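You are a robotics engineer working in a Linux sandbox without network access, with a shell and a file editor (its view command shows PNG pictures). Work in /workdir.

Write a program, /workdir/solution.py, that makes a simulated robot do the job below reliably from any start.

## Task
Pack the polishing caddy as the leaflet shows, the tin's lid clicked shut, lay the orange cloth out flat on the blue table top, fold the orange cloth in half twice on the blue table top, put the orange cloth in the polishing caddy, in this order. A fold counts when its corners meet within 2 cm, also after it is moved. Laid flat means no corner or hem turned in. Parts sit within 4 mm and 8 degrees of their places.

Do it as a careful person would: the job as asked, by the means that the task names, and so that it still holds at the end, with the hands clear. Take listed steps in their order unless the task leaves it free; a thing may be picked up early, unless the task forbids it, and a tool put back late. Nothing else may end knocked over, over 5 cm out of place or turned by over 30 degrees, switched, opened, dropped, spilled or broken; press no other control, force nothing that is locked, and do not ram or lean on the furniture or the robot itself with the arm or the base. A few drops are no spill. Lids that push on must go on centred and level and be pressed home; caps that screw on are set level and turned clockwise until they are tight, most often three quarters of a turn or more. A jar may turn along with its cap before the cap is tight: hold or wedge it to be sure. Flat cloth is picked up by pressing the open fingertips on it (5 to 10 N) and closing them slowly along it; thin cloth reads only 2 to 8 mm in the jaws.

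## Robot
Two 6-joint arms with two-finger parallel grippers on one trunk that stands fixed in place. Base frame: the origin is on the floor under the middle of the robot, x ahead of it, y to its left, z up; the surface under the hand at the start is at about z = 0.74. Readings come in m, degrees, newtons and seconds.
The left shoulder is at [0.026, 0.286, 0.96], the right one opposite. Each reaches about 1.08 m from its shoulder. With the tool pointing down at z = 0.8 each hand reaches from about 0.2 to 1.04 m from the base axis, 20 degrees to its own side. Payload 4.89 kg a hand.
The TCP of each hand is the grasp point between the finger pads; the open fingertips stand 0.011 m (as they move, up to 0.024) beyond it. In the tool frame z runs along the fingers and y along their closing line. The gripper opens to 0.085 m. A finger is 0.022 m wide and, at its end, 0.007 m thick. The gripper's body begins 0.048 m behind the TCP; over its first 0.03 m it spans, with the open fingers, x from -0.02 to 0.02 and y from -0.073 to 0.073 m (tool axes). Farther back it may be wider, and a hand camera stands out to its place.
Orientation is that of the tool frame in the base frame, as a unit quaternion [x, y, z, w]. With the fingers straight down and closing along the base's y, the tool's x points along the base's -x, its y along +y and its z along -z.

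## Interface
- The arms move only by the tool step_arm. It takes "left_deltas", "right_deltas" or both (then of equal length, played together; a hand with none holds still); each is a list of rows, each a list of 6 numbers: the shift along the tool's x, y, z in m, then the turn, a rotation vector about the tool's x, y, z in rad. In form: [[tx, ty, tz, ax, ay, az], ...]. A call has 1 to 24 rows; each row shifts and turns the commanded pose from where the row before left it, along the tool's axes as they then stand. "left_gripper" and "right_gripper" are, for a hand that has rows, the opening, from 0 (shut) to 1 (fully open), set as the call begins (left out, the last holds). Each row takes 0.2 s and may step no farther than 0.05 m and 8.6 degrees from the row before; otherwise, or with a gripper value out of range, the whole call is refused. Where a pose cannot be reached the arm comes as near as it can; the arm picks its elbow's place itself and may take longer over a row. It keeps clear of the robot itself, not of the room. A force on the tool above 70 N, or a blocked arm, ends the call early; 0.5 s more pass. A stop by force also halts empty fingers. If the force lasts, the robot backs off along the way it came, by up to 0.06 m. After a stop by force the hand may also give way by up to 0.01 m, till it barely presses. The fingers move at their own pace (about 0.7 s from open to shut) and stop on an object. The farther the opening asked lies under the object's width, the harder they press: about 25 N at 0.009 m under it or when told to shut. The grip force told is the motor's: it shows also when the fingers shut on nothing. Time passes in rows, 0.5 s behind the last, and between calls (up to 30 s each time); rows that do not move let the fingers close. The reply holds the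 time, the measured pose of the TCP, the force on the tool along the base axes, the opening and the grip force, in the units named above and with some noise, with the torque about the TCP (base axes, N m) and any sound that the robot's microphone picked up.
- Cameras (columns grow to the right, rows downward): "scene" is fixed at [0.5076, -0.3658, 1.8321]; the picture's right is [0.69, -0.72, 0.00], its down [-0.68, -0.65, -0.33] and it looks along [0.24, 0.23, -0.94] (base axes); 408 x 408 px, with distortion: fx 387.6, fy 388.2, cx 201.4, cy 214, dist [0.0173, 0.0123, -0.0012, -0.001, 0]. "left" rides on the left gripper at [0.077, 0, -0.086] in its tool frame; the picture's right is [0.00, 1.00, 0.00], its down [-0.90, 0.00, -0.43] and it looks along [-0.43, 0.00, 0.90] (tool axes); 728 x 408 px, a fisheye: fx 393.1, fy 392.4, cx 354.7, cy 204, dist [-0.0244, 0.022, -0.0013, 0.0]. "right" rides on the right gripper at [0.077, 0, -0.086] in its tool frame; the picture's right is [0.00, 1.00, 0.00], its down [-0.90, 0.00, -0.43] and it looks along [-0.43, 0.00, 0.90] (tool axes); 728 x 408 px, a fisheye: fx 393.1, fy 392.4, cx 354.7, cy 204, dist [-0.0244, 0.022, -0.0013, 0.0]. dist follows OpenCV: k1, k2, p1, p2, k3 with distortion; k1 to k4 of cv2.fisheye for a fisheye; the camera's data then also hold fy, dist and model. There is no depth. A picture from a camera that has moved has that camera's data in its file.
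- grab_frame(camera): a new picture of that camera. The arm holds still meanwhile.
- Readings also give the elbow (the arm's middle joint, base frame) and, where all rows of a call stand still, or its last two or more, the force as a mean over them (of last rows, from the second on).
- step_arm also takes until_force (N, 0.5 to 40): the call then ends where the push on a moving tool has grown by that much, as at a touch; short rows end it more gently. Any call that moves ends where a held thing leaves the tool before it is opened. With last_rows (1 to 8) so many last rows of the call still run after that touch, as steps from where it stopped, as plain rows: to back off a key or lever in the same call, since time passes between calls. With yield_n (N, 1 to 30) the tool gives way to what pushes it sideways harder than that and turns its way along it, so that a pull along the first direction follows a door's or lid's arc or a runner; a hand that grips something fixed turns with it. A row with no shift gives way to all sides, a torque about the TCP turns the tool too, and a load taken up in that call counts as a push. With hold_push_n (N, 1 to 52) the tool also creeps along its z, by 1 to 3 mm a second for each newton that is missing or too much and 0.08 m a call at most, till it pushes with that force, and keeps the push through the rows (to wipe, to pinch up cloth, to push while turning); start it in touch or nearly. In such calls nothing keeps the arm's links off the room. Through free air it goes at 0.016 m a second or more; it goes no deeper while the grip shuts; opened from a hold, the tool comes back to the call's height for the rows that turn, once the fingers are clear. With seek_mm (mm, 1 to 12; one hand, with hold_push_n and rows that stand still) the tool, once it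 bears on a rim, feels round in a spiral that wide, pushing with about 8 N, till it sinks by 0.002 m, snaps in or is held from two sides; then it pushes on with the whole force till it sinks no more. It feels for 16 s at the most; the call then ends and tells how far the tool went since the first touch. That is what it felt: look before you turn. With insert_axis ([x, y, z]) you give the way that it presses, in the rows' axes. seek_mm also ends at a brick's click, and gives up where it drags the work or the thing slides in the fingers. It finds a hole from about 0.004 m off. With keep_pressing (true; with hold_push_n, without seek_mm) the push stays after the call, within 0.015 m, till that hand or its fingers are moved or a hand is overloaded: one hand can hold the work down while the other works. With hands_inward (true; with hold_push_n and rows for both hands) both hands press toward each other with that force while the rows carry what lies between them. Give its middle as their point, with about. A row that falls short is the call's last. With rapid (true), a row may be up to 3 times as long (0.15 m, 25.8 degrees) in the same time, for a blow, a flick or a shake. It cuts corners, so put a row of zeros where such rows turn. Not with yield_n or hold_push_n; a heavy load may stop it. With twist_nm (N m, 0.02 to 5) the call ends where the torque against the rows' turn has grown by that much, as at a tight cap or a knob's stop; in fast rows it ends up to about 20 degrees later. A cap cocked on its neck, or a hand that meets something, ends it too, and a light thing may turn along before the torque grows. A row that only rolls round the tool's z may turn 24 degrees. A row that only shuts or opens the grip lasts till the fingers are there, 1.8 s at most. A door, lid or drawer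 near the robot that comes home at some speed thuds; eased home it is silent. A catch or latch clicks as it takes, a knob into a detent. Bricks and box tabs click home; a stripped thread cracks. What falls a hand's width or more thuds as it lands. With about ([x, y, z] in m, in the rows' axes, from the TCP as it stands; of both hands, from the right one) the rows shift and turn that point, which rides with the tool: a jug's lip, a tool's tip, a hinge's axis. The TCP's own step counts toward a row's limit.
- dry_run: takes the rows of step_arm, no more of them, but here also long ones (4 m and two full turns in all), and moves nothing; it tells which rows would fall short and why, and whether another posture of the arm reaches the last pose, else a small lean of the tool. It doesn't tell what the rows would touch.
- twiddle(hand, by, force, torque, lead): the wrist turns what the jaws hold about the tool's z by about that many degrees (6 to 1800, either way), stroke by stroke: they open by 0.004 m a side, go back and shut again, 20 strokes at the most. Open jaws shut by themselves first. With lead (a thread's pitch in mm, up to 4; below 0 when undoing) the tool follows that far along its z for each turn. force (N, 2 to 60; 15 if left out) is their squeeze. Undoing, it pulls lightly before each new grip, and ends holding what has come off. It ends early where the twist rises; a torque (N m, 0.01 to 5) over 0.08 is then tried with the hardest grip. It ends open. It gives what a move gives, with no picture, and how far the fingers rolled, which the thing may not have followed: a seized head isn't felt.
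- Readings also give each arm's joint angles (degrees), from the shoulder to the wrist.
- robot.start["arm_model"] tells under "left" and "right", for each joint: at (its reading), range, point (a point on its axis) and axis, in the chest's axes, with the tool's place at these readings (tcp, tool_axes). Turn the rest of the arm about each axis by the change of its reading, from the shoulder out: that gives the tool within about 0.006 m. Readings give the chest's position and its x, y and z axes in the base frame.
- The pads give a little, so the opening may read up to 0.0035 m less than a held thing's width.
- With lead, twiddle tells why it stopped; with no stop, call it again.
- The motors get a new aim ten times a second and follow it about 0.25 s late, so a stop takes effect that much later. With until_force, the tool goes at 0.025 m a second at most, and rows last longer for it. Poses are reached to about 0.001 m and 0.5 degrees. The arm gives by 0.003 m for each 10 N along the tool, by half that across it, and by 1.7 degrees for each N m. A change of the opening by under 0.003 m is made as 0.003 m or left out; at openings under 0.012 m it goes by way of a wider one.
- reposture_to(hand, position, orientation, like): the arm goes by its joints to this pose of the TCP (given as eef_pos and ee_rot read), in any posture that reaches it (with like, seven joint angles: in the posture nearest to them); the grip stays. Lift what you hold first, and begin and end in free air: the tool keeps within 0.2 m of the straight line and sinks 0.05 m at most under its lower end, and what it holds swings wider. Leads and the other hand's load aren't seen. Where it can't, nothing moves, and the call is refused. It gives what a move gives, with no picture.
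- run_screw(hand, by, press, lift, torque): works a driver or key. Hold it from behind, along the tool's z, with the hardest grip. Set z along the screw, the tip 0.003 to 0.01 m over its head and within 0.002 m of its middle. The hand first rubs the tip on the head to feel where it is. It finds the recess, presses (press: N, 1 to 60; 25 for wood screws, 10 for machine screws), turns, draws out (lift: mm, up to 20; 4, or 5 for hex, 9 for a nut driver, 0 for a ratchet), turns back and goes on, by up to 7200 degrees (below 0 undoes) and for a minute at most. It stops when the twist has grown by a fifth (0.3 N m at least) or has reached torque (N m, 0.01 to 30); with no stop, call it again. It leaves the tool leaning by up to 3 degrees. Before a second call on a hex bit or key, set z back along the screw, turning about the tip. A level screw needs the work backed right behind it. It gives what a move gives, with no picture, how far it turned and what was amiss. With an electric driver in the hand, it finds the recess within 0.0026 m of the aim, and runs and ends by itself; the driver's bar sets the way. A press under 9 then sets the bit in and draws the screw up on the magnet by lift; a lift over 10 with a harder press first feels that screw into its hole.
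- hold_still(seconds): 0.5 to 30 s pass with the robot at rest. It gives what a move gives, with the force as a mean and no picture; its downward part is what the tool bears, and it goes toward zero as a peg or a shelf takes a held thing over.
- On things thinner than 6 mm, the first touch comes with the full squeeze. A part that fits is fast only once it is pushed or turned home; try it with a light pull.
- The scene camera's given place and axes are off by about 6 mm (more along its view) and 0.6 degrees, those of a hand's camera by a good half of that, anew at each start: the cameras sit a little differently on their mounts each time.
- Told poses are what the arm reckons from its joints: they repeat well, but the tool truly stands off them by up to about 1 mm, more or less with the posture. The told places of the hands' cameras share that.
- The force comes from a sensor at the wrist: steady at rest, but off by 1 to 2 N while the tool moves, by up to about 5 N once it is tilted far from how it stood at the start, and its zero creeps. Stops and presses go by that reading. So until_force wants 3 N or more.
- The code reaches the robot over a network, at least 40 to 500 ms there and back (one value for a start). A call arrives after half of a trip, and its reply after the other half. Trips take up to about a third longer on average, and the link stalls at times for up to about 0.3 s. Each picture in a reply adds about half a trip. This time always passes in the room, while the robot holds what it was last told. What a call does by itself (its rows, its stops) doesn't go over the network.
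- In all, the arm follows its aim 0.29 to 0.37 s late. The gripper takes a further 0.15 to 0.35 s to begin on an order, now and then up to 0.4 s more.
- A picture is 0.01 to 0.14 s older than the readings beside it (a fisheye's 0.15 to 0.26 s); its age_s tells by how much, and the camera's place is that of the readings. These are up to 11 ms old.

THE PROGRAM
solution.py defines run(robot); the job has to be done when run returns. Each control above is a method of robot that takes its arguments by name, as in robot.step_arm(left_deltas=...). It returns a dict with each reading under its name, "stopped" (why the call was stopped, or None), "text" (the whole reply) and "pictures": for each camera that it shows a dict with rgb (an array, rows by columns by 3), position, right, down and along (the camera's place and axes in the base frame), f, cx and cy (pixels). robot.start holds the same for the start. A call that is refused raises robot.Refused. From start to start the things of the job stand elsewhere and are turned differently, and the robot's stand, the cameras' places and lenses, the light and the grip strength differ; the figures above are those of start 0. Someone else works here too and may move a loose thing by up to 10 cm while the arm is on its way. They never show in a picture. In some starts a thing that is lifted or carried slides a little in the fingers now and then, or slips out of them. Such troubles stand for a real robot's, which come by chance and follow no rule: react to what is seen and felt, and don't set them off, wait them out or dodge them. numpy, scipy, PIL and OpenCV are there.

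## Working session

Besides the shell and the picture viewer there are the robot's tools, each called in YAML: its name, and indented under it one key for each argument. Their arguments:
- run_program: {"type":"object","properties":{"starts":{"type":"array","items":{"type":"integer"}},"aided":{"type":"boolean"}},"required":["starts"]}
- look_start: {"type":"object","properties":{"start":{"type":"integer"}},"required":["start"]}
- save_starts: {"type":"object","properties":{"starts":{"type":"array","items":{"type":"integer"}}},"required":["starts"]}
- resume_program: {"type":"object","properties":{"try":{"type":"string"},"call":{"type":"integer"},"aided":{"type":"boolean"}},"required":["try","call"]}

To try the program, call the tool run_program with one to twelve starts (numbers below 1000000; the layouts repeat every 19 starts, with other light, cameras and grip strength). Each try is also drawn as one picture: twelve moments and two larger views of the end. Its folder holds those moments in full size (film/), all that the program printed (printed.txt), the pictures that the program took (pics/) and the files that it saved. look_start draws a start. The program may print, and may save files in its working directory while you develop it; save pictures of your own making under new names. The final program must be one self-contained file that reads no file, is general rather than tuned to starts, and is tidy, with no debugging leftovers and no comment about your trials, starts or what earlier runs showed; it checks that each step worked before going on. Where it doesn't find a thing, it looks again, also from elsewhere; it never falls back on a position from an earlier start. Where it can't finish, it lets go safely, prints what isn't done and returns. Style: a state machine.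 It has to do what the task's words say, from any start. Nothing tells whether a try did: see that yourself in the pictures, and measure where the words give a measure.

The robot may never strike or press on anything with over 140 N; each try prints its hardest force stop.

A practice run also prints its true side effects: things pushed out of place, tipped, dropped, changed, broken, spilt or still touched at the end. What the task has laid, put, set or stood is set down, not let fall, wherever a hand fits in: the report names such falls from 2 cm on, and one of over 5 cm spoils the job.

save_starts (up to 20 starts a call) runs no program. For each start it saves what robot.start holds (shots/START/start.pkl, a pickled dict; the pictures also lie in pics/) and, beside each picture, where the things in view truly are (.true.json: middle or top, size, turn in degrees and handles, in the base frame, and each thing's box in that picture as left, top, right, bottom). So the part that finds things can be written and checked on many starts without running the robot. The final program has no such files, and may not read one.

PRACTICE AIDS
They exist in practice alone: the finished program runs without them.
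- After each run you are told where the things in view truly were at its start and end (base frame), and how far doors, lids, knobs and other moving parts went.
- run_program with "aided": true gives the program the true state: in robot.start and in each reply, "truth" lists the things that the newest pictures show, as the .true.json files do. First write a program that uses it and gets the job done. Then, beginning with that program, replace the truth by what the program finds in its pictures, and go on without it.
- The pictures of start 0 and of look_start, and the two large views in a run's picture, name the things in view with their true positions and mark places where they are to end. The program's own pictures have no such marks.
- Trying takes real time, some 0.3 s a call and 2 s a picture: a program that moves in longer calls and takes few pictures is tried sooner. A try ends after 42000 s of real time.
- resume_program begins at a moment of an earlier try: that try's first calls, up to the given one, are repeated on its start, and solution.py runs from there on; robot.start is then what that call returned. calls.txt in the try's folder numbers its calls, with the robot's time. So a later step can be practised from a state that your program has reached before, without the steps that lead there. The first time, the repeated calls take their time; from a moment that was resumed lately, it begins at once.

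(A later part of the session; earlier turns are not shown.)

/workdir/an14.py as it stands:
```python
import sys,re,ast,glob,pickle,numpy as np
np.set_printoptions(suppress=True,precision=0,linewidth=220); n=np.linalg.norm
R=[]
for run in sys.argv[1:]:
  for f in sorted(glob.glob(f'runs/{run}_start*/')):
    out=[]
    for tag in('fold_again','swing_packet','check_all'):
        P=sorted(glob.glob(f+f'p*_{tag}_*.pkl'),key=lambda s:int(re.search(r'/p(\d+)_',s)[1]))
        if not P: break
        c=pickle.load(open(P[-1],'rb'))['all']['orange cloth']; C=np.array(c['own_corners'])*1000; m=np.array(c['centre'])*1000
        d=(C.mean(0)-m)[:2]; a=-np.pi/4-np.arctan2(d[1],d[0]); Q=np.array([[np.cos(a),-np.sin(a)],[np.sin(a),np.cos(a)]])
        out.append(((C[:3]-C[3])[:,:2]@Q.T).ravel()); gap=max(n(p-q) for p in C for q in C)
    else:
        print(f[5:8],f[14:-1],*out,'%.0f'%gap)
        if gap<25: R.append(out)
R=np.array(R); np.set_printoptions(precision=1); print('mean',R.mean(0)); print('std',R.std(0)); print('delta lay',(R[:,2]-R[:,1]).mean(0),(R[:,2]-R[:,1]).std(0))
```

```bash
cd /workdir && ls && cat build.sh && python3 an10.py 034; python3 an14.py 034; wc -l src/*.py
```

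```text
__pycache__
an.py
an10.py
an11.py
an12.py
an13.py
an14.py
an15.py
an16.py
an2.py
an3.py
an4.py
an5.py
an6.py
an7.py
an8.py
an9.py
build.sh
dev
mk.py
mont.py
pics
runs
shots
show.sh
solution.py
src
start0
sum.sh
tmp
tools_sheet.py
tools_tab.py
#!/bin/sh
# build.sh [extra files]: concatenates the sources into solution.py
cd /workdir; cat src/motion.py src/pack.py src/vision.py src/finders.py src/scene.py src/packing.py src/folding.py src/job.py "$@" > solution.py
python3 -m py_compile solution.py && wc solution.py
start | right: across, inset, w, Fz | left: same | near-len far-len zmax | outcome right, left (along y, shear x)
034/101 1 | R  -0.3 18.0 w3.8,2.6 F 9.6 | L  -5.7 15.9 w21.1,2.6 F 8.4 | 309 308 [1 5 1 2] | [-1  1] [ 3 -8] own 0
034/103 1 | R  -3.5 19.3 w2.4,2.4 F 8.4 | L  -3.8 17.4 w4.9,2.4 F 8.4 | 311 308 [1 1 1 1] | [ 1 -4] [ 2 -7] own 0
034/104 1 | R  -2.3 19.2 w12.0,2.3 F 9.3 | L  -6.1 17.9 w3.6,2.3 F10.3 | 310 308 [1 5 1 2] | [1 0] [ 3 -7] own 0
034/105 1 | R  -1.4 18.2 w3.2,2.8 F 8.1 | L  -5.3 17.6 w5.2,2.4 F 9.3 | 310 310 [1 4 1 2] | [ 1 -2] [  2 -10] own 0
034/107 1 | R  -3.0 20.8 w3.2,2.7 F 9.5 | L  -4.3 14.8 w2.4,2.4 F 9.9 | 310 309 [1 6 1 1] | [0 0] [ 2 -7] own 0
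034/108 1 | R  -2.8 18.4 w22.1,2.4 F 9.0 | L  -4.6 16.5 w3.6,2.4 F 7.6 | 311 307 [1 5 1 2] | [ 1 -1] [ 3 -7] own 0
034/110 1 | R  -2.9 18.6 w7.9,2.4 F10.1 | L  -4.1 16.1 w2.9,2.9 F 7.4 | 310 310 [1 6 1 2] | [-1  1] [ 1 -9] own 0
034/112 1 | R  -3.0 19.3 w17.3,2.7 F 9.1 | L  -5.6 18.1 w2.4,2.4 F 8.5 | 310 306 [1 5 1 2] | [ 2 -1] [ 3 -8] own 0
034/116 1 | R  -2.2 19.8 w6.1,2.9 F 9.4 | L  -5.2 18.1 w8.0,2.9 F 7.6 | 311 307 [1 5 1 2] | [1 0] [ 2 -8] own 0
034/117 1 | R  -2.6 19.3 w3.2,2.9 F 9.1 | L  -6.0 17.6 w4.3,2.3 F 8.1 | 311 309 [1 5 1 1] | [-1  1] [ 4 -8] own 0
034/94 1 | R  -1.2 18.2 w5.2,2.4 F 9.5 | L  -6.1 16.5 w4.0,2.4 F10.3 | 311 307 [1 5 1 2] | [1 0] [ 3 -9] own 0
034/96 1 | R  -4.4 17.2 w5.3,2.4 F10.0 | L  -6.3 18.4 w4.3,2.9 F 9.3 | 311 307 [1 1 1 2] | [-1  2] [ 1 -8] own 0
034 101 [ 1. -2.  3. -5.  3. -9.] [ 1. -3.  3. -5.  3. -9.] [ 2. -3.  5. -3.  3. -8.] 8
034 103 [ 3.  6.  4.  2.  2. -7.] [ 3.  5.  4.  2.  3. -6.] [ 3. 12.  6.  9.  4. -1.] 14
034 104 [ 3. -3.  2. -8.  4. -8.] [ 4. -2.  2. -7.  4. -6.] [ 3. -2.  3. -4.  3. -7.] 7
034 105 [-3. -3.  0. -6.  4. -9.] [-2. -4.  1. -6.  4. -9.] [-7.  6. -0.  5.  4. -0.] 13
034 107 [-0.  1.  0. -1.  3. -8.] [ 0.  0.  0. -1.  2. -7.] [-11.   2.  -6.   2.   1.  -2.] 13
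034 108 [ 5.  2.  4.  3.  4. -7.] [ 4.  1.  3.  3.  3. -8.] [ 7.  8.  8. 13.  4. -1.] 15
034 110 [ 0.  3.  1.  0.  2. -9.] [ 0.  3.  1.  0.  2. -9.] [-6.  8. -3.  7.  3. -3.] 14
034 112 [-6. -2.  1. -6.  4. -8.] [-4. -5.  3. -8.  5. -8.] [-2. -6.  5. -4.  5. -7.] 9
034 116 [ 6.  3.  5. -0.  2. -8.] [ 6.  3.  5. -0.  2. -7.] [11. 12. 10.  9.  7. -1.] 16
034 117 [-3. -5.  1. -6.  4. -8.] [-5. -6.  1. -6.  3. -7.] [-1.  5.  7.  6.  7.  1.] 10
034 94 [-4.  4. -2. -2.  3. -8.] [ 2. -4.  5. -3.  3. -8.] [-8.  3. -5.  2. -7. -4.] 9
034 96 [ 2. -5.  4. -5.  2. -8.] [ 2. -6.  4. -5.  2. -8.] [-0.  2.  1.  0. -2. -5.] 8
mean [[ 0.3 -0.   1.9 -2.8  3.  -7.9]
 [ 0.9 -1.5  2.7 -3.   2.9 -7.6]
 [-0.8  4.   2.6  3.5  2.7 -3.2]]
std [[3.5 3.4 2.  3.4 0.8 0.7]
 [3.  3.6 1.6 3.5 1.  0.9]
 [6.1 5.4 4.9 5.2 3.7 2.7]]
delta lay [-1.7  5.5 -0.1  6.5 -0.2  4.4] [5.  3.8 4.6 3.2 3.5 2.8]
   32 src/cloth0.py
  178 src/finders.py
  394 src/folding.py
   84 src/job.py
  274 src/motion.py
   36 src/pack.py
  361 src/packing.py
  159 src/scene.py
  286 src/vision.py
 1804 total
```

```bash
cd /workdir && cat src/motion.py src/pack.py src/job.py
```

```text
"""Packs the polishing caddy, lays the cloth flat, folds it twice and lays it in the caddy's tray."""
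import re
from collections import Counter, namedtuple
from copy import copy
from itertools import combinations, product

import cv2
import numpy as np
from scipy.optimize import least_squares
from scipy.spatial.transform import Rotation

X, Y, Z = np.eye(3)
HANDS = ("left", "right")
TABLE = 0.74                      # height of the table top
FULL = 0.085                      # widest opening of the jaws
TIP = 0.0245                      # how far the shut fingertips stand beyond the TCP
DOWN = np.diag([-1.0, 1.0, -1.0])


class Trouble(Exception):
    """A step did not work out."""


# ---------------------------------------------------------------- geometry
# A pose is [x, y, z, yaw, lean_x, lean_y]: the TCP, the roll about the fingers and how many
# degrees the fingers lean from straight down toward the base's x and y.

def norm(v):
    return np.linalg.norm(v, axis=-1)


def unit(v):
    return np.asarray(v, float) / norm(v)


def at(v, z):
    return np.array([v[0], v[1], z], float)


def flat(v):
    return at(v, 0.0)


def heading(v):
    return np.degrees(np.arctan2(v[1], v[0]))


def toward(angle):
    return np.array([np.cos(np.radians(angle)), np.sin(np.radians(angle)), 0.0])


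def wrap(angle, period=360.0):
    return (angle + period / 2) % period - period / 2


def spin(degrees):
    return cv2.Rodrigues(np.radians(np.asarray(degrees, float)))[0]


def turn(angle):
    return spin(Z * angle)


def tip_reach(opening):
    """How far the fingertips stand beyond the TCP at this opening."""
    return TIP - 0.057 * (0.9956 - np.sqrt(1 - (opening / 0.114 - 0.094) ** 2))


def axes(pose):
    return spin([pose[5], -pose[4], 0.0]) @ turn(pose[3]) @ DOWN


def pose_at(point, yaw=0.0, lean=(0.0, 0.0), back=0.0):
    """The pose whose TCP stands `back` behind the point."""
    pose = np.array([*point, yaw, lean[0], lean[1]], float)
    pose[:3] -= axes(pose)[:, 2] * back
    return pose


def pose_of(point, frame, near_yaw, back=0.0):
    """As pose_at, for tool axes given as a matrix."""
    side = np.hypot(*frame[:2, 2])
    lean = frame[:2, 2] * np.degrees(np.arctan2(side, -frame[2, 2])) / max(side, 1e-9)
    yaw = heading((spin([-lean[1], lean[0], 0.0]) @ frame @ DOWN)[:, 0])
    return pose_at(point, near_yaw + wrap(yaw - near_yaw), lean, back)


def leaning(point, yaw, lean, back=0.0):
    """A pose that leans about the closing line of the fingers."""
    return pose_at(point, yaw, toward(yaw) * lean, back)


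def lean_of(pose):
    return pose[4:] @ toward(pose[3])[:2]


def shifted(pose, by):
    return np.r_[pose[:3] + by, pose[3:]]


def raised(pose, z):
    """The pose, lifted to the height z if it is lower."""
    return shifted(pose, Z * max(0.0, z - pose[2]))


def placed(points, pose):
    """From tool axes to the base frame."""
    return pose[:3] + points @ axes(pose).T


def box_points(xs, ys, zs):
    return np.stack(np.meshgrid(xs, ys, zs), -1).reshape(-1, 3)


def hand_points(opening):
    """Points on the outside of the fingers, the gripper, its camera and the wrist, in tool axes."""
    half, tip = opening / 2, tip_reach(opening)
    side = np.vstack([box_points([-0.011, 0, 0.011], [half, half + 0.008], [tip, tip - 0.018]),
                      box_points([-0.014, 0.014], [half, half + 0.02], [tip - 0.038]),
                      box_points([-0.02, 0, 0.02], [0.02, 0.035, 0.05 + half / 2], [-0.04, -0.07])])
    ring = np.array([toward(a) for a in range(0, 360, 30)])
    return np.vstack([side, side * [1, -1, 1],
                      box_points([0.058, 0.077, 0.096], [-0.018, 0.018], [-0.068, -0.1]),
                      box_points([-0.06], [-0.025, 0.025], [-0.08, -0.13]),
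                      *[ring * r - Z * z for r, z in ((0.04, 0.078), (0.045, 0.13), (0.06, 0.19), (0.065, 0.26))]])


def clearance(points, posts):
    """Least gap between points and upright posts, given as rows of x, y, radius and top."""
    if not len(posts):
        return 1.0
    beside = norm(points[:, None, :2] - posts[:, :2]) - posts[:, 2]
    return np.maximum(beside, points[:, None, 2] - posts[:, 3]).min()


# ---------------------------------------------------------------- the arms

BOWL = np.array([-Z] + [toward(a) * r - Z * np.sqrt(1 - r * r) for a in range(0, 360, 60) for r in (0.7, 1.0)])


class Reach:
    """Tells from the arm's model whether it can take a pose, and where its wrist then is."""

    def __init__(self, start, hand):
        model = start["arm_model"][hand]
        p, normal = np.array(model["point"]), np.array(model["axis"][1])
        span = lambda a, b: norm((a - b) - normal * ((a - b) @ normal))
        self.base = p[0] + start["chest position"]
        self.offset, self.forearm_offset = (p[5] - p[0]) @ normal, (p[4] - p[0]) @ normal
        self.length = span(p[3], p[1]) + span(p[4], p[3])
        self.link = span(at(p[6], p[5][2]), p[5])
        self.hand = p[5][2] - model["tcp"][2]

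    def posture(self, pose):
        """The wrist seen from the shoulder, the heading of the arm's plane and the way of the wrist's link."""
        z = axes(pose)[:, 2]
        wrist = pose[:3] - self.hand * z - self.base
        plane = heading(wrist) - np.degrees(np.arcsin(np.clip(self.offset / np.hypot(*wrist[:2]), -1, 1)))
        return wrist, plane, unit(-z[2] * toward(plane) + (z @ toward(plane)) * Z)

    def spare_length(self, wrist, plane, link):
        end = wrist - self.link * link
        return self.length - np.hypot(end @ toward(plane), end[2])

    def spare(self, pose):
        """Length that the arm has to spare at this pose; below zero as well if the wrist cannot roll so far."""
        x, _, z = axes(pose).T
        wrist, plane, link = self.posture(pose)
        roll = np.degrees(np.arctan2(np.cross(link, x) @ z, -link @ x))
        roll = pose[3] - plane + wrap(roll - pose[3] + plane)
        return min(self.spare_length(wrist, plane, link), (170 - abs(roll)) * 0.002, np.hypot(*wrist[:2]) - 0.22)

    def nearest(self, pose):
        """The pose, drawn toward the shoulder if it is too far out."""
        lack = max(0.0, 0.015 - self.spare_length(*self.posture(pose)))
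        return shifted(pose, unit(flat(self.base - pose[:3])) * lack * 1.2)

    def wrist_points(self, pose):
        """Points on the underside of the wrist's housings, which hang low when the hand is slanted."""
        wrist, plane, link = self.posture(pose)
        side = toward(plane + 90) * (self.forearm_offset - self.offset)
        end = wrist + self.base - self.link * link
        middles = np.array([end + side * k for k in (0.9, 0.45, 0.0)] + [end + link * self.link * k for k in (0.6, 1.2)])
        return np.vstack([(middles[:, None] + 0.05 * BOWL).reshape(-1, 3), end + side + 0.07 * BOWL])


class Arms:
    """Moves the hands through poses in the base frame and keeps the newest readings."""

    def __init__(self, robot):
        self.robot, self.last = robot, robot.start
        self.reach = {h: Reach(robot.start, h) for h in HANDS}
        self.aim = {h: np.zeros(6) for h in HANDS}
        self.aim = {h: self.measured(h) for h in HANDS}
        self.adrift = set()       # hands whose aim is only estimated, after a stop or a push
        self.clicked = False

    def take(self, reply):
        self.last = reply
        self.clicked |= bool(re.search("heard:.*(snap|click)", reply["text"]))

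    def measured(self, hand):
        frame = Rotation.from_quat(self.last[hand + "_ee_rot"]).as_matrix()
        return pose_of(self.last[hand + "_eef_pos"], frame, self.aim[hand][3])

    def force(self, hand):
        return np.array(self.last[hand + "_ft_force"])

    def width(self, hand):
        return self.last[hand + "_width"]

    def path(self, waypoints, step, angle):
        now = {h: self.aim[h] for h in waypoints[0]}
        path = {h: [] for h in now}
        for goal in waypoints:
            count = max(max(norm((goal[h] - now[h])[:3]) / step, norm((goal[h] - now[h])[3:]) / angle) for h in now)
            for h in now:
                path[h] += list(np.linspace(now[h], goal[h], max(1, int(np.ceil(count - 1e-6))) + 1)[1:])
            now = goal
        return path

    def rows(self, hand, poses):
        return [[*map(float, axes(a).T @ (b - a)[:3]), *map(float, Rotation.from_matrix(axes(a).T @ axes(b)).as_rotvec())]
                for a, b in zip([self.aim[hand]] + poses, poses)]

    def move(self, *waypoints, step=0.048, angle=8.0, grip=None, **options):
        """Goes through waypoints ({hand: pose}). Returns False if the robot stopped it on the way."""
        path = self.path(waypoints, step, angle)
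        for first in range(0, len(next(iter(path.values()))), 24):
            part = {h: poses[first:first + 24] for h, poses in path.items()}
            orders = {h + "_deltas": self.rows(h, poses) for h, poses in part.items()}
            if grip is not None:
                orders.update({h + "_gripper": float(np.clip(grip / FULL, 0, 1)) for h in part})
            self.take(self.robot.step_arm(**orders, **options))
            short = "out of reach" in self.last["text"]
            for h, poses in part.items():
                self.keep_track(h, poses[-1], short or self.last["stopped"], "hold_push_n" in options)
            if short:
                raise Trouble("an arm could not reach a pose")
            if self.last["stopped"]:
                return False
        return True

    def keep_track(self, hand, goal, cut_short, pushed):
        """Works out where the hand is commanded to be: a stop or a push leaves that off the goal."""
        self.aim[hand] = goal
        seen, give = self.measured(hand), 0.0003 * self.force(hand)
        loaded = norm(self.force(hand)) > 3
        if cut_short:
            turned = norm((seen - goal)[3:]) > 1.5
            self.aim[hand] = shifted(seen if turned else np.r_[seen[:3], goal[3:]], -give * loaded)
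            self.adrift.add(hand)
        elif pushed:
            along = axes(seen)[:, 2]
            self.aim[hand] = shifted(goal, along * (((seen - goal)[:3] - give) @ along))
            self.adrift.add(hand)

    def rest(self):
        """Waits till the hands are at rest; those in free air then take their aim from where they stand."""
        self.take(self.robot.hold_still(seconds=0.5))
        for hand in [h for h in self.adrift if norm(self.force(h)) < 3]:
            self.aim[hand] = np.r_[self.measured(hand)[:3], self.aim[hand][3:]]
            self.adrift.remove(hand)

    def go(self, *waypoints, **options):
        """A move through free air, which nothing should stop."""
        if not self.move(*waypoints, **options):
            raise Trouble(self.last["stopped"])

    def stay(self, hands, rows=1, **options):
        return self.move(*[{h: self.aim[h] for h in hands}] * rows, **options)

    def nudge(self, hands, by, **options):
        return self.move({h: shifted(self.aim[h], by) for h in hands}, **options)


# ---------------------------------------------------------------- the things

# width, height: of the part; grip: height of the fingertips over its foot; well: where it goes along the row
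Part = namedtuple("Part", "width height grip well")
PARTS = {"wax tin": Part(0.054, 0.034, 0.020, -0.070),         # in the leaflet's order
         "wax tin lid": Part(0.056, 0.013, 0.002, -0.070),
         "polish bottle": Part(0.038, 0.096, 0.034, -0.010),
         "tire shine bottle": Part(0.032, 0.086, 0.029, 0.041),
         "glass cleaner bottle": Part(0.026, 0.076, 0.028, 0.0865)}
TIN, LID = list(PARTS)[:2]
WELL_ROW, TRAY = 0.1055, -0.035   # the caddy's own y of its wells and of its tray's middle
FLOOR, BLOCK, RIM = TABLE + 0.004, TABLE + 0.020, TABLE + 0.030
CLOTH = 0.312                     # length of the cloth's sides


def on_caddy(caddy, points):
    """From the caddy's own x and y, and a height, to the base frame. caddy is [x, y, yaw]."""
    return np.asarray(points, float) @ turn(caddy[2]).T + flat(caddy)


def seat(caddy, name):
    return on_caddy(caddy, [PARTS[name].well, WELL_ROW, FLOOR + (0.0235 if name == LID else 0.0)])


def outline(corners, gap=0.012):
    return np.vstack([np.linspace(a, b, int(norm(b - a) / gap) + 2) for a, b in zip(corners, np.roll(corners, -1, 0))])


def rectangle(x0, x1, y0, y1, z):
    return np.array([[x0, y0, z], [x1, y0, z], [x1, y1, z], [x0, y1, z]])


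def as_posts(points, radius):
    return np.insert(np.reshape(points, (-1, 3)), 2, radius, axis=1)


# ---------------------------------------------------------------- the whole job

MOST_STEPS, MOST_TROUBLES = 90, 10


class Job(Packing, Folding):
    """The state machine: each state is a method that returns the name of the next one, or None at the end."""

    def __init__(self, robot):
        super().__init__(robot)
        self.troubles, self.checks, self.stowed = 0, 0, False

    def let_everything_go(self):
        """Lowers what the hands hold till it rests, opens them and takes them up."""
        arms = self.arms
        for hand in HANDS:
            if self.grip is not None and hand == self.plan.hand or 0.001 < arms.width(hand) < 0.012:
                arms.nudge([hand], Z * min(0.0, TABLE + 0.012 - tip_of(arms.aim[hand])[2]), until_force=4, step=0.02)
        self.grip = None
        for hand in HANDS:
            arms.stay([hand], grip=min(FULL, arms.width(hand) + 0.025))
        for hand in HANDS:
            arms.move({hand: raised(arms.aim[hand], CRUISE)}, step=0.025)

    def recover(self):
        """Frees the hands after a step has failed, so that the work can go on from a new look at the table."""
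        self.arms.rest()
        if self.grip is not None and not self.still_holding():
            self.scene.parts.pop(self.name)
            self.grip = None
        if self.grip is not None and self.troubles % 3:
            return "set_down"
        self.let_everything_go()
        return "survey"

    def check_all(self):
        """Looks into the caddy, from more sides if need be, to see that everything is in its place."""
        scene, views, seen = self.scene, [], {TIN}
        self.checks += 1
        self.park("left")
        for yaw in (0, 70, -70):
            self.hop({"right": overlook(scene.caddy, 0.34, yaw)})
            views.append(self.look("right"))
            bare = copy(views[-1])
            bare.hide_colour("cloth")
            scene.update_caddy([bare])
            seen |= {name for name in PARTS if name not in seen and sure(fit_seat(views[-1:], scene.caddy, name), 0.65)}
            cloth = find_cloth(views, scene.caddy)
            scene.cloth = cloth or scene.cloth
            self.stowed = bool(cloth and has_shape(cloth, PACKET) and scene.in_tray(cloth.corners, 0.012))
            if self.stowed and len(seen) == len(PARTS):
                break
        scene.packed = [name for name in scene.packed if name in seen]
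        return "fetch" if scene.loose() and self.checks < 3 else None

    def undone(self):
        tasks = {f"the {name} is not in its place": name in self.scene.packed for name in PARTS}
        tasks.update({"the cloth is not laid flat": self.shape is not None, "the cloth is not folded twice": self.shape == PACKET,
                      "the cloth does not lie folded in the caddy": self.stowed})
        return [task for task, done in tasks.items() if not done]

    def run(self):
        state = "survey"
        for _ in range(MOST_STEPS):
            try:
                state = getattr(self, state)()
            except Exception as trouble:
                print(f"{state} failed: {trouble}")
                state, self.troubles = "recover", self.troubles + 1
            if state is None or self.troubles > MOST_TROUBLES:
                break
        try:
            if state is not None:
                self.let_everything_go()
            self.park(*HANDS)
        except (Trouble, self.robot.Refused) as trouble:
            print(f"The hands are not parked: {trouble}")
        print("Not done: " + "; ".join(self.undone()) + "." if self.undone() else "The job is done.")


def run(robot):
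    Job(robot).run()
```

```bash
cd /workdir && cat src/folding.py
```

```text
# ---------------------------------------------------------------- the cloth's shapes and the hands' paths

SHEET, STRIP, PACKET = range(3)   # the cloth after no, one and two folds
SIZES = {SHEET: (CLOTH, CLOTH, 0.016), STRIP: (CLOTH, CLOTH / 2, 0.028), PACKET: (CLOTH / 2, CLOTH / 2, 0.036)}
BEARING, TILT = 84, 55            # how a hand comes along the table's edge to what hangs over it
OFF_EDGE, DIP = 0.0175, 0.031     # how far before that edge its fingertips are, and how far they first dip
STRIP_OUT, CORNER_OUT = 0.02, 0.035     # how far the strip's end and the packet's open corner hang over that edge
WIDEST_STRIP = 0.169              # a strip that is wider on average has hems that do not meet
FOUR_PLIES = 0.0036               # the least that the jaws read on the packet's four plies
Clamp = namedtuple("Clamp", "tip middle diagonal length roll")      # where and how the packet's open corner is held


def sides(corners):
    return np.roll(corners, -1, 0) - corners


def has_shape(cloth, shape):
    """Whether the outline is a rectangle of the size that the cloth has after that many folds."""
    length, width, slack = SIZES[shape]
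    errors = np.r_[np.sort(norm(sides(cloth.corners))) - [width, width, length, length],
                   norm(cloth.corners[:2] - cloth.corners[2:]) - np.hypot(length, width)]
    return abs(errors).max() < slack and abs(cloth.area - length * width) < slack * (length + width)


def hems(corners):
    """The sides of an outline that look most like a whole hem: as long as one, and square at both ends."""
    runs = sides(corners)
    ways = runs / norm(runs)[:, None]
    slant = abs((ways * np.roll(ways, 1, 0)).sum(1))
    cost = abs(norm(runs) - CLOTH) / 0.03 + 3 * (slant + np.roll(slant, -1)) + 2 * (corners + runs / 2)[:, 0]
    return [(corners[k], corners[k] + runs[k]) for k in np.argsort(cost) if cost[k] < cost.min() + 1]


def strip_ends(corners):
    """The near end and the far end of the strip, each from right to left."""
    return [end[np.argsort(end[:, 1])] for end in np.split(corners[np.argsort(corners[:, 0])], 2)]


def lay_curve(length, drag, rest, count):
    """How a hand lays down cloth that hangs this long: the share still to go, the distance from the end, the height."""
    return [(s, drag * s ** 3 + length * s ** 2, rest + (length + 0.004 - rest) * s) for s in np.linspace(1, 0, count)]


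def slanted(tip, bearing, tilt, yaw):
    """The shut fingertips at tip, pointing along bearing and tilted that far from straight down."""
    return pose_at(tip, yaw, toward(bearing) * tilt, TIP)


def tip_of(pose):
    return placed(Z * TIP, pose)


def pointing(pose):
    return unit(flat(axes(pose)[:, 2]))


def parted(pose, opening):
    """The pose at which the lower fingertip, at this opening, stands where it does in the shut pose."""
    _, line, along = axes(pose).T
    return shifted(pose, line * np.sign(line[2]) * opening / 2 + along * (TIP - tip_reach(opening)))


def dipped(poses, opening, back=0.0):
    """Open hands with the lower finger under the level of the table top, and this far back from the cloth."""
    return {h: shifted(parted(pose, opening), -Z * DIP - pointing(pose) * back) for h, pose in poses.items()}


def page_turn(edge, near, far, last_tilt):
    """Waypoints on which both hands carry the strip's overhanging end over to its far end."""
    along, waypoints = unit((far - near).sum(0)), [{} for _ in range(25)]
    across = np.cross(Z, along)
    for hand, side, corner, goal in zip(("right", "left"), (1, -1), near, far):
        start = np.array([edge - OFF_EDGE, corner[1] + side * 0.018, TABLE + 0.008])
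        beyond, inset = (start - goal) @ along + CLOTH + 0.0095, (start - corner) @ across - 0.004 * (side > 0)
        end = at(goal - along * beyond + across * inset, TABLE + 0.014)
        for waypoint, t in zip(waypoints, np.linspace(0, 1, len(waypoints))):
            bearing = side * (BEARING + (180 - 2 * BEARING) * t)
            share = 0.25 * (1 - np.cos(np.pi * t)) + 0.5 * t
            tip = start + (end - start) * share + Z * 0.1 * (share / 0.36) ** 0.8 * abs((1 - share) / 0.64) ** 1.45
            waypoint[hand] = slanted(tip, bearing, TILT + (last_tilt - TILT) * t, bearing + 90 - side * 180 * t)
    return waypoints


def dangling(clamp, tip, angle, bend, tilt):
    """The waypoint of the hand that holds the packet's corner, turned by angle and bent down along the diagonal."""
    yaw = BEARING + clamp.roll
    frame = turn(angle) @ spin(np.cross(Z, clamp.diagonal) * bend) @ axes(slanted(tip, BEARING, tilt, yaw))
    return {"right": pose_of(tip, frame, yaw + angle, TIP)}


class Pinches:
    """Two pinches on the cloth that move as if they sat on one bar."""

    def __init__(self, poses):
        self.middle = at(np.mean([tip_of(pose) for pose in poses.values()], 0), TABLE + 0.002)
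        self.places = {h: (flat(tip_of(pose) - self.middle), pose[3]) for h, pose in poses.items()}

    def at(self, middle, angle=0.0, lean=(0.0, 0.0), left_lean=None):
        leans = {"right": lean, "left": lean if left_lean is None else left_lean}
        return {h: pose_at(middle + turn(angle) @ place, yaw + angle, leans[h], TIP) for h, (place, yaw) in self.places.items()}


# ---------------------------------------------------------------- folding

class Folding(Worker):
    """The steps that lay the cloth flat, fold it twice and put it in the tray."""

    def __init__(self, robot):
        super().__init__(robot)
        self.shape = None         # the shape that the cloth was last given
        self.open_corner = None   # where the packet's four free corners lie
        self.clamp = self.angle = None
        self.spreads, self.bite = 0, 0.022

    # -------- planning

    def roomiest(self, options, waypoints_of, opening, *but, enough=0.012):
        """The first option whose waypoints have room to spare, or else the one with the most room."""
        best = (-np.inf, None)
        for option in options:
            room = self.margin(waypoints_of(option), opening, *but)
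            if room > enough:
                return option
            best = max(best, (room, option), key=lambda pair: pair[0])
        if best[0] < -0.01:
            raise Trouble("there is no room to handle the cloth")
        return best[1]

    def leftmost(self, farthest):
        """The y up to which other things take up the table, as far out as this x."""
        posts = self.scene.posts("cloth")
        posts = posts[posts[:, 0] < farthest]
        return np.max(posts[:, 1] + posts[:, 2], initial=-0.5)

    def lay_path(self, clamp, angle, first_tilt, last_tilt):
        """Waypoints that lay the hanging packet along a diagonal of the tray; the last one is clear of it."""
        way = turn(angle) @ clamp.diagonal
        end = on_caddy(self.scene.caddy, [0, TRAY, TABLE]) + turn(angle) @ flat(clamp.tip - clamp.middle) + way * 0.006
        return [dangling(clamp, end + way * ahead + Z * height, angle, 15 * share, last_tilt + (first_tilt - last_tilt) * share)
                for share, ahead, height in lay_curve(clamp.length, 0.035, 0.022, 15) + [(0.0, -self.bite - 0.014, 0.034)]]

    def plan_lay(self, clamps):
        """Of the ways to hold the packet and the tray's four corners, the handiest; it should not hang by the bottles."""
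        def cost(option):
            clamp, angle, _, last_tilt = option
            way = wrap(heading(clamp.diagonal) + angle - self.scene.caddy[2] - 45)
            return abs(angle + 45) + 4 * abs(wrap(way, 90)) + 5 * (40 - last_tilt) + 20 * (clamp.roll > 0) + 200 * (abs(way) < 45)

        ways = np.add.outer(np.arange(45, 360, 90), (0, 8, -8)).ravel()
        angles = wrap(self.scene.caddy[2] + ways - heading(clamps[0].diagonal) + 70) - 70
        options = [(clamp, angle, *tilts) for clamp, angle, tilts in product(clamps, angles, ((55, 40), (40, 25), (40, 12)))]
        return self.roomiest(sorted(options, key=cost), lambda option: self.lay_path(*option)[::3], 0.022, "caddy", enough=0.006)

    # -------- handling

    def pinch(self, points, line, yaw, opening, force):
        """Presses both hands' open fingertips on the cloth, shuts them along the line and lifts a little."""
        arms, yaw = self.arms, yaw + wrap(heading(line) - 90 - yaw, 180)
        poses = {h: pose_at(at(point, TABLE + 0.005), yaw, back=tip_reach(opening)) for h, point in points.items()}
        self.hop({h: shifted(pose, Z * 0.02) for h, pose in poses.items()}, opening)
        arms.rest()
        zero = np.mean([arms.force(h)[2] for h in HANDS])
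        arms.go({h: shifted(pose, flat(arms.aim[h] - arms.measured(h))) for h, pose in poses.items()}, step=0.01)
        arms.stay(HANDS, 4, hold_push_n=force + float(np.clip(zero, -2, 2)))
        arms.nudge(HANDS, Z * (TIP - tip_reach(opening)) / 2, grip=0)
        arms.stay(HANDS, 2)
        pinches = Pinches({h: np.r_[arms.measured(h)[:3], poses[h][3:]] for h in HANDS})
        arms.nudge(HANDS, Z * 0.03, step=0.015)
        arms.rest()
        self.check_hold(*HANDS)
        return pinches

    def hem_middles(self, ends, yaw):
        """Each hand looks at a hem from over its middle, where the errors at its two ends cancel."""
        self.hop({h: overlook(pair.mean(0), 0.32, yaw) for h, pair in ends.items()}, 0.04)
        middles = {}
        for hand, pair in ends.items():
            cloth = find_cloth([self.look(hand)], pair.mean(0))
            seen = cloth and np.array([cloth.exact[np.argmin(norm(cloth.exact - end))] for end in pair])
            if cloth is None or norm(seen - pair).max() > 0.02:
                raise Trouble("the cloth is not where it was")
            middles[hand] = seen.mean(0)
        return middles

    def check_hold(self, *hands):
        if min(self.arms.width(h) for h in hands) < 0.001:
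            raise Trouble("the fingers did not get the cloth")

    def release(self, inward, away):
        """Opens the pinches toward the cloth, so that the outer fingers stay where they are, and backs away."""
        arms = self.arms
        lines = {h: axes(arms.aim[h])[:, 1] * np.sign(axes(arms.aim[h])[:, 1] @ inward) for h in HANDS}
        arms.move(*[{h: shifted(arms.aim[h], lines[h] * 0.005 * k) for h in HANDS} for k in (1, 2, 3, 3, 3)], grip=0.03)
        arms.go(*[{h: shifted(arms.aim[h], Z * up - inward * out) for h in HANDS}
                  for out, up in ((away, 0.02), (away + 0.01, 0.06))], step=0.015)
        arms.go({h: raised(arms.aim[h], CRUISE) for h in HANDS})

    def slide(self, poses, opening, **options):
        """Presses the left fingertips lightly on the cloth at the first pose and takes it along through the others."""
        arms = self.arms
        self.hop({"left": shifted(poses[0], Z * 0.025)}, opening)
        arms.go({"left": shifted(poses[0], Z * 0.012)})
        arms.rest()
        push = float(max(1.0, 4 + arms.force("left")[2]))
        arms.move({"left": shifted(poses[0], -Z * 0.006)}, until_force=3, step=0.004)
        arms.stay(["left"], 2, hold_push_n=push)
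        level = arms.aim["left"][2] - poses[0][2]
        arms.go(*[{"left": shifted(pose, Z * level)} for pose in poses[1:] + poses[-1:]], hold_push_n=push, **options)
        arms.nudge(["left"], Z * 0.06, step=0.02)

    def clamp_overhang(self, poses, opening, back):
        """Slips the lower fingers under cloth that hangs over the table's edge, lifts it and shuts the upper ones on it."""
        arms = self.arms
        self.hop(dipped(poses, opening, back), opening)
        arms.go(dipped(poses, opening), step=0.012)
        arms.go({h: parted(pose, opening) for h, pose in poses.items()}, step=0.008)
        for width in (0.042, 0.026, 0.013, 0.0):
            arms.go({h: parted(pose, max(width, 0.003)) for h, pose in poses.items()}, grip=width)
        arms.stay(poses, 2)
        self.check_hold(*poses)

    def unclamp(self, hands, opening):
        self.arms.move(*[{h: parted(self.arms.aim[h], opening) for h in hands}] * 2, grip=opening)

    # -------- states

    def inspect_cloth(self, middle=None, height=0.46, yaw=0):
        """Looks at the cloth and names the step that its shape and place call for."""
        scene = self.scene
        cloth = self.view_cloth(scene.cloth.corners.mean(0) if middle is None else middle, height, yaw)
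        if scene.in_tray(cloth.corners.mean(0), 0.0):
            return "check_all"
        if has_shape(cloth, SHEET):
            self.shape = SHEET
            return "fold_once"
        if self.shape is None or not has_shape(cloth, self.shape):
            return "spread"
        if self.shape == STRIP:
            if cloth.area > WIDEST_STRIP * CLOTH:
                return "spread"
            near, far = strip_ends(cloth.corners)
            ready = abs(scene.edge - STRIP_OUT - near[:, 0].mean()) < 0.011 and abs(heading((far - near).sum(0))) < 4
            return "fold_again" if ready else "pull_strip"
        self.open_corner = cloth.corners[np.argmin(norm(cloth.corners - self.open_corner))]
        askew = wrap(heading(self.open_corner - cloth.corners.mean(0)) + 150)
        return "take_packet" if abs(scene.edge - CORNER_OUT - self.open_corner[0]) < 0.007 and abs(askew) < 22 else "swing_packet"

    def spread(self):
        """Takes both ends of a hem, lets the cloth hang from them and lays it out, far side first."""
        arms, scene, choices = self.arms, self.scene, hems(self.scene.cloth.exact)
        if self.spreads >= 5:
            return None
        if self.shape == STRIP:
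            choices = [min(choices, key=lambda hem: hem[0][1] + hem[1][1])]
        hem, self.shape = choices[self.spreads % len(choices)], None
        self.spreads += 1
        inward = np.cross(Z, unit(hem[1] - hem[0]))
        right, left = sorted(hem, key=lambda corner: corner[1] + 0.2 * corner[0])
        along, length = unit(left - right), CLOTH - 0.036
        points = {"right": right + along * 0.0165 + inward * 0.0135, "left": left - along * 0.0165 + inward * 0.0145}
        pinches, angle = self.pinch(points, inward, 0, 0.04, 6), wrap(90 - heading(along))
        x = max(scene.edge + 0.03, 0.45) + 0.032
        end = np.array([x, max(0.08, self.leftmost(x + 0.34) + 0.2), TABLE])
        up = at(np.minimum(pinches.middle + inward * 0.07, [0.66, 1, 1]), TABLE + 0.27)
        hang = end + (X + Z) * (length + 0.03)
        arms.go(*[pinches.at(up + (hang - up) * t, angle * (0.15 + 0.85 * t), X * 28 * t) for t in np.linspace(0, 1, 13)], step=0.03)
        self.check_hold(*HANDS)
        arms.go(*[pinches.at(end + X * ahead + Z * height, angle, X * 28)
                  for _, ahead, height in lay_curve(length, 0.03, 0.008, 18)], step=0.035)
        self.release(X, 0.03)
        return self.inspect_cloth(end + X * 0.13)

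    def fold_once(self):
        """Lifts the cloth by its middle line, so that the halves hang together, and lays it down as a strip."""
        arms, scene, corners = self.arms, self.scene, self.scene.cloth.exact
        a, b, c, d = np.roll(corners, -np.argmin(corners @ (X + Y)), 0)
        along, length = unit(c + d - a - b), CLOTH / 2 - 0.025
        across, middles = np.cross(along, Z), self.hem_middles({"right": np.array([a, b]), "left": np.array([c, d])}, heading(along))
        points = {"right": middles["right"] + along * 0.017 - across * 0.004, "left": middles["left"] - along * 0.017 - across * 0.0054}
        pinches, angle = self.pinch(points, across, 90, 0.05, 8), -heading(along)
        x = max(scene.edge + 0.03, 0.40) + 0.16
        end = np.array([x, max(0.04, self.leftmost(x + 0.2) + 0.13) - 0.042 + length, TABLE])
        arms.go(pinches.at(pinches.middle + Z * (length + 0.04)), step=0.025)
        arms.go(pinches.at(end - Y * (length + 0.06) + Z * (length + 0.035), angle, -Y * 16), step=0.025)
        arms.rest()
        self.check_hold(*HANDS)
        arms.go(*[pinches.at(end - Y * ahead + Z * height, angle, -Y * (33 - 17 * share), -Y * (55 - 39 * share))
                  for share, ahead, height in lay_curve(length, 0.04, 0.012, 14)], step=0.025)
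        self.release(-Y, 0.01)
        self.shape = STRIP
        return self.inspect_cloth(end - Y * 0.06, 0.34, 90)

    def pull_strip(self):
        """Slides the strip till its near end hangs over the table's edge, where both hands have room."""
        edge, (near, far) = self.scene.edge, strip_ends(self.scene.cloth.corners)
        along = unit((far - near).sum(0))

        def turning(lane):
            return page_turn(edge, *strip_ends(rectangle(0, CLOTH, lane, lane + CLOTH / 2, TABLE) + X * (edge - STRIP_OUT)), 50)[::2]

        lane = self.roomiest(max(0.13, 0.56 - edge) + np.arange(0, 0.121, 0.02), turning, 0.018)
        goal = np.array([edge - STRIP_OUT + 0.15, lane + CLOTH / 4, TABLE + 0.003])
        self.slide([pose_at(at(near.mean(0) + along * 0.15, goal[2]), heading(along), back=tip_reach(FULL)),
                    pose_at(goal, back=tip_reach(FULL))], FULL, step=0.012)
        return self.inspect_cloth(goal, 0.34, 90)

    def fold_again(self):
        """Clamps both plies of the overhanging end from either side and turns it over like a page."""
        arms, edge, (near, far) = self.arms, self.scene.edge, strip_ends(self.scene.cloth.exact)
        tilt = self.roomiest((50, 45, 40), lambda tilt: page_turn(edge, near, far, tilt)[::2], 0.018)
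        first, *rest = page_turn(edge, near, far, tilt)
        self.clamp_overhang(first, 0.066, 0.045)
        arms.go(*rest, angle=8.5)
        self.unclamp(HANDS, 0.018)
        arms.go({h: shifted(arms.aim[h], -pointing(arms.aim[h]) * 0.042) for h in HANDS}, step=0.012)
        arms.nudge(HANDS, Z * 0.09)
        self.shape, self.open_corner = PACKET, far[0]
        return self.inspect_cloth(far.mean(0) - X * CLOTH / 4, 0.34, 90)

    def swing_packet(self):
        """With one fingertip, turns the packet and brings its open corner over the table's edge."""
        edge, corner = self.scene.edge, self.open_corner
        out = unit(corner - self.scene.cloth.corners.mean(0))
        angle, pivot = wrap(-150 - heading(out)), corner - out * 0.15
        finger = at(corner - out * max(0.052, 1.2 * (edge + 0.01 - corner[0])), TABLE + 0.005)
        turned = pivot + turn(angle) @ (corner - pivot)
        shift = X * (edge - CORNER_OUT - turned[0]) + Y * max(0.0, max(0.15, 0.58 - edge) - turned[1])
        yaw = wrap(heading(out) + 90 + angle / 2, 180) - angle / 2
        self.slide([pose_at(pivot + turn(angle * t) @ (finger - pivot) + shift * t ** 3, yaw + angle * t, back=TIP)
                    for t in np.linspace(0, 1, 19)], 0.0, angle=8.5)
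        self.open_corner = turned + shift
        return self.inspect_cloth(self.open_corner - toward(-150) * 0.11, 0.34, 0)

    def take_packet(self):
        """Clamps all four free corners at once, deeper if the jaws read too thin for that, and lifts the packet by them."""
        arms, corner = self.arms, self.open_corner
        diagonal = unit(self.scene.cloth.corners.mean(0) - corner)
        tip, middle = np.array([self.scene.edge - OFF_EDGE, corner[1] + self.bite, TABLE + 0.006]), corner + diagonal * 0.111
        length = (middle - tip) @ diagonal + 0.111
        clamp = self.plan_lay([Clamp(tip, middle, diagonal, length, roll) for roll in (-90, 90)])[0]
        tilt = self.roomiest((55, 50, 45), lambda tilt: [dipped(dangling(clamp, tip, 0, 0, tilt), 0.068, 0.055)], 0.068)
        self.park("left")
        poses = dangling(clamp, tip, 0, 0, tilt)
        self.clamp_overhang(poses, 0.068, 0.031 + self.bite)
        if arms.width("right") < FOUR_PLIES and self.bite < 0.035:
            self.unclamp(["right"], 0.068)
            arms.go(dipped(poses, 0.068), dipped(poses, 0.068, 0.031 + self.bite), step=0.012)
            self.bite += 0.008
            return self.inspect_cloth(middle, 0.34, 0)
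        arms.go(*[dangling(clamp, tip + diagonal * length * 0.7 * t * t + Z * (length + 0.06) * t, 0, 15 * t, tilt + (TILT - tilt) * t)
                  for t in np.linspace(0, 1, 10)[1:]])
        self.check_hold("right")
        self.clamp, self.angle = clamp, 0.0
        return "carry_packet"

    def carry_packet(self):
        """Carries the packet over the tray; the other hand then looks whether the caddy is still there."""
        arms, scene, clamp = self.arms, self.scene, self.clamp
        plan = self.plan_lay([clamp])
        angle, tilt, z = plan[1] - self.angle, plan[2], TABLE + clamp.length + 0.13
        start, end = at(tip_of(arms.aim["right"]), z), at(tip_of(self.lay_path(*plan)[0]["right"]), z)
        middle = np.minimum((start + end) / 2, [0.68, 1, 2])
        way = [dangling(clamp, (1 - t) ** 2 * start + 2 * t * (1 - t) * middle + t * t * (end + unit(middle - end) * 0.03),
                        self.angle + angle * t, 15, TILT + (tilt - TILT) * t - 25 * np.sin(np.pi * t) * (abs(angle) > 100))
               for t in np.linspace(0, 1, 12)]
        arms.go(*[{"right": arms.reach["right"].nearest(waypoint["right"])} for waypoint in way])
        self.angle, before = plan[1], scene.caddy
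        for yaw in (-90, -60):
            self.hop({"left": overlook(before, 0.55, yaw, 35)})
            view = self.look("left")
            view.hide(placed(hand_points(0.0), arms.aim["right"]))
            view.hide_colour("cloth")
            if scene.update_caddy([view]):
                break
        self.park("left")
        return "lay_packet" if norm((scene.caddy - before) * [1, 1, 0.002]) < 0.012 else "carry_packet"

    def lay_packet(self):
        """Lays the packet in the tray, and draws the lower finger out along the diagonal."""
        arms, plan = self.arms, self.plan_lay([self.clamp])
        if abs(plan[1] - self.angle) > 20:
            return "carry_packet"
        first, *rest, out = self.lay_path(*plan)
        arms.go({"right": arms.reach["right"].nearest(shifted(first["right"], Z * 0.035))})
        arms.rest()
        self.check_hold("right")
        arms.go(first, *rest, step=0.025)
        self.unclamp(["right"], 0.022)
        pose = parted(out["right"], 0.022)
        arms.go({"right": pose}, step=0.008)
        arms.go({"right": arms.reach["right"].nearest(np.r_[pose[:3] + Z * 0.08, pose[3], pose[4:] * 0.6])}, step=0.02)
        return "check_all"
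```

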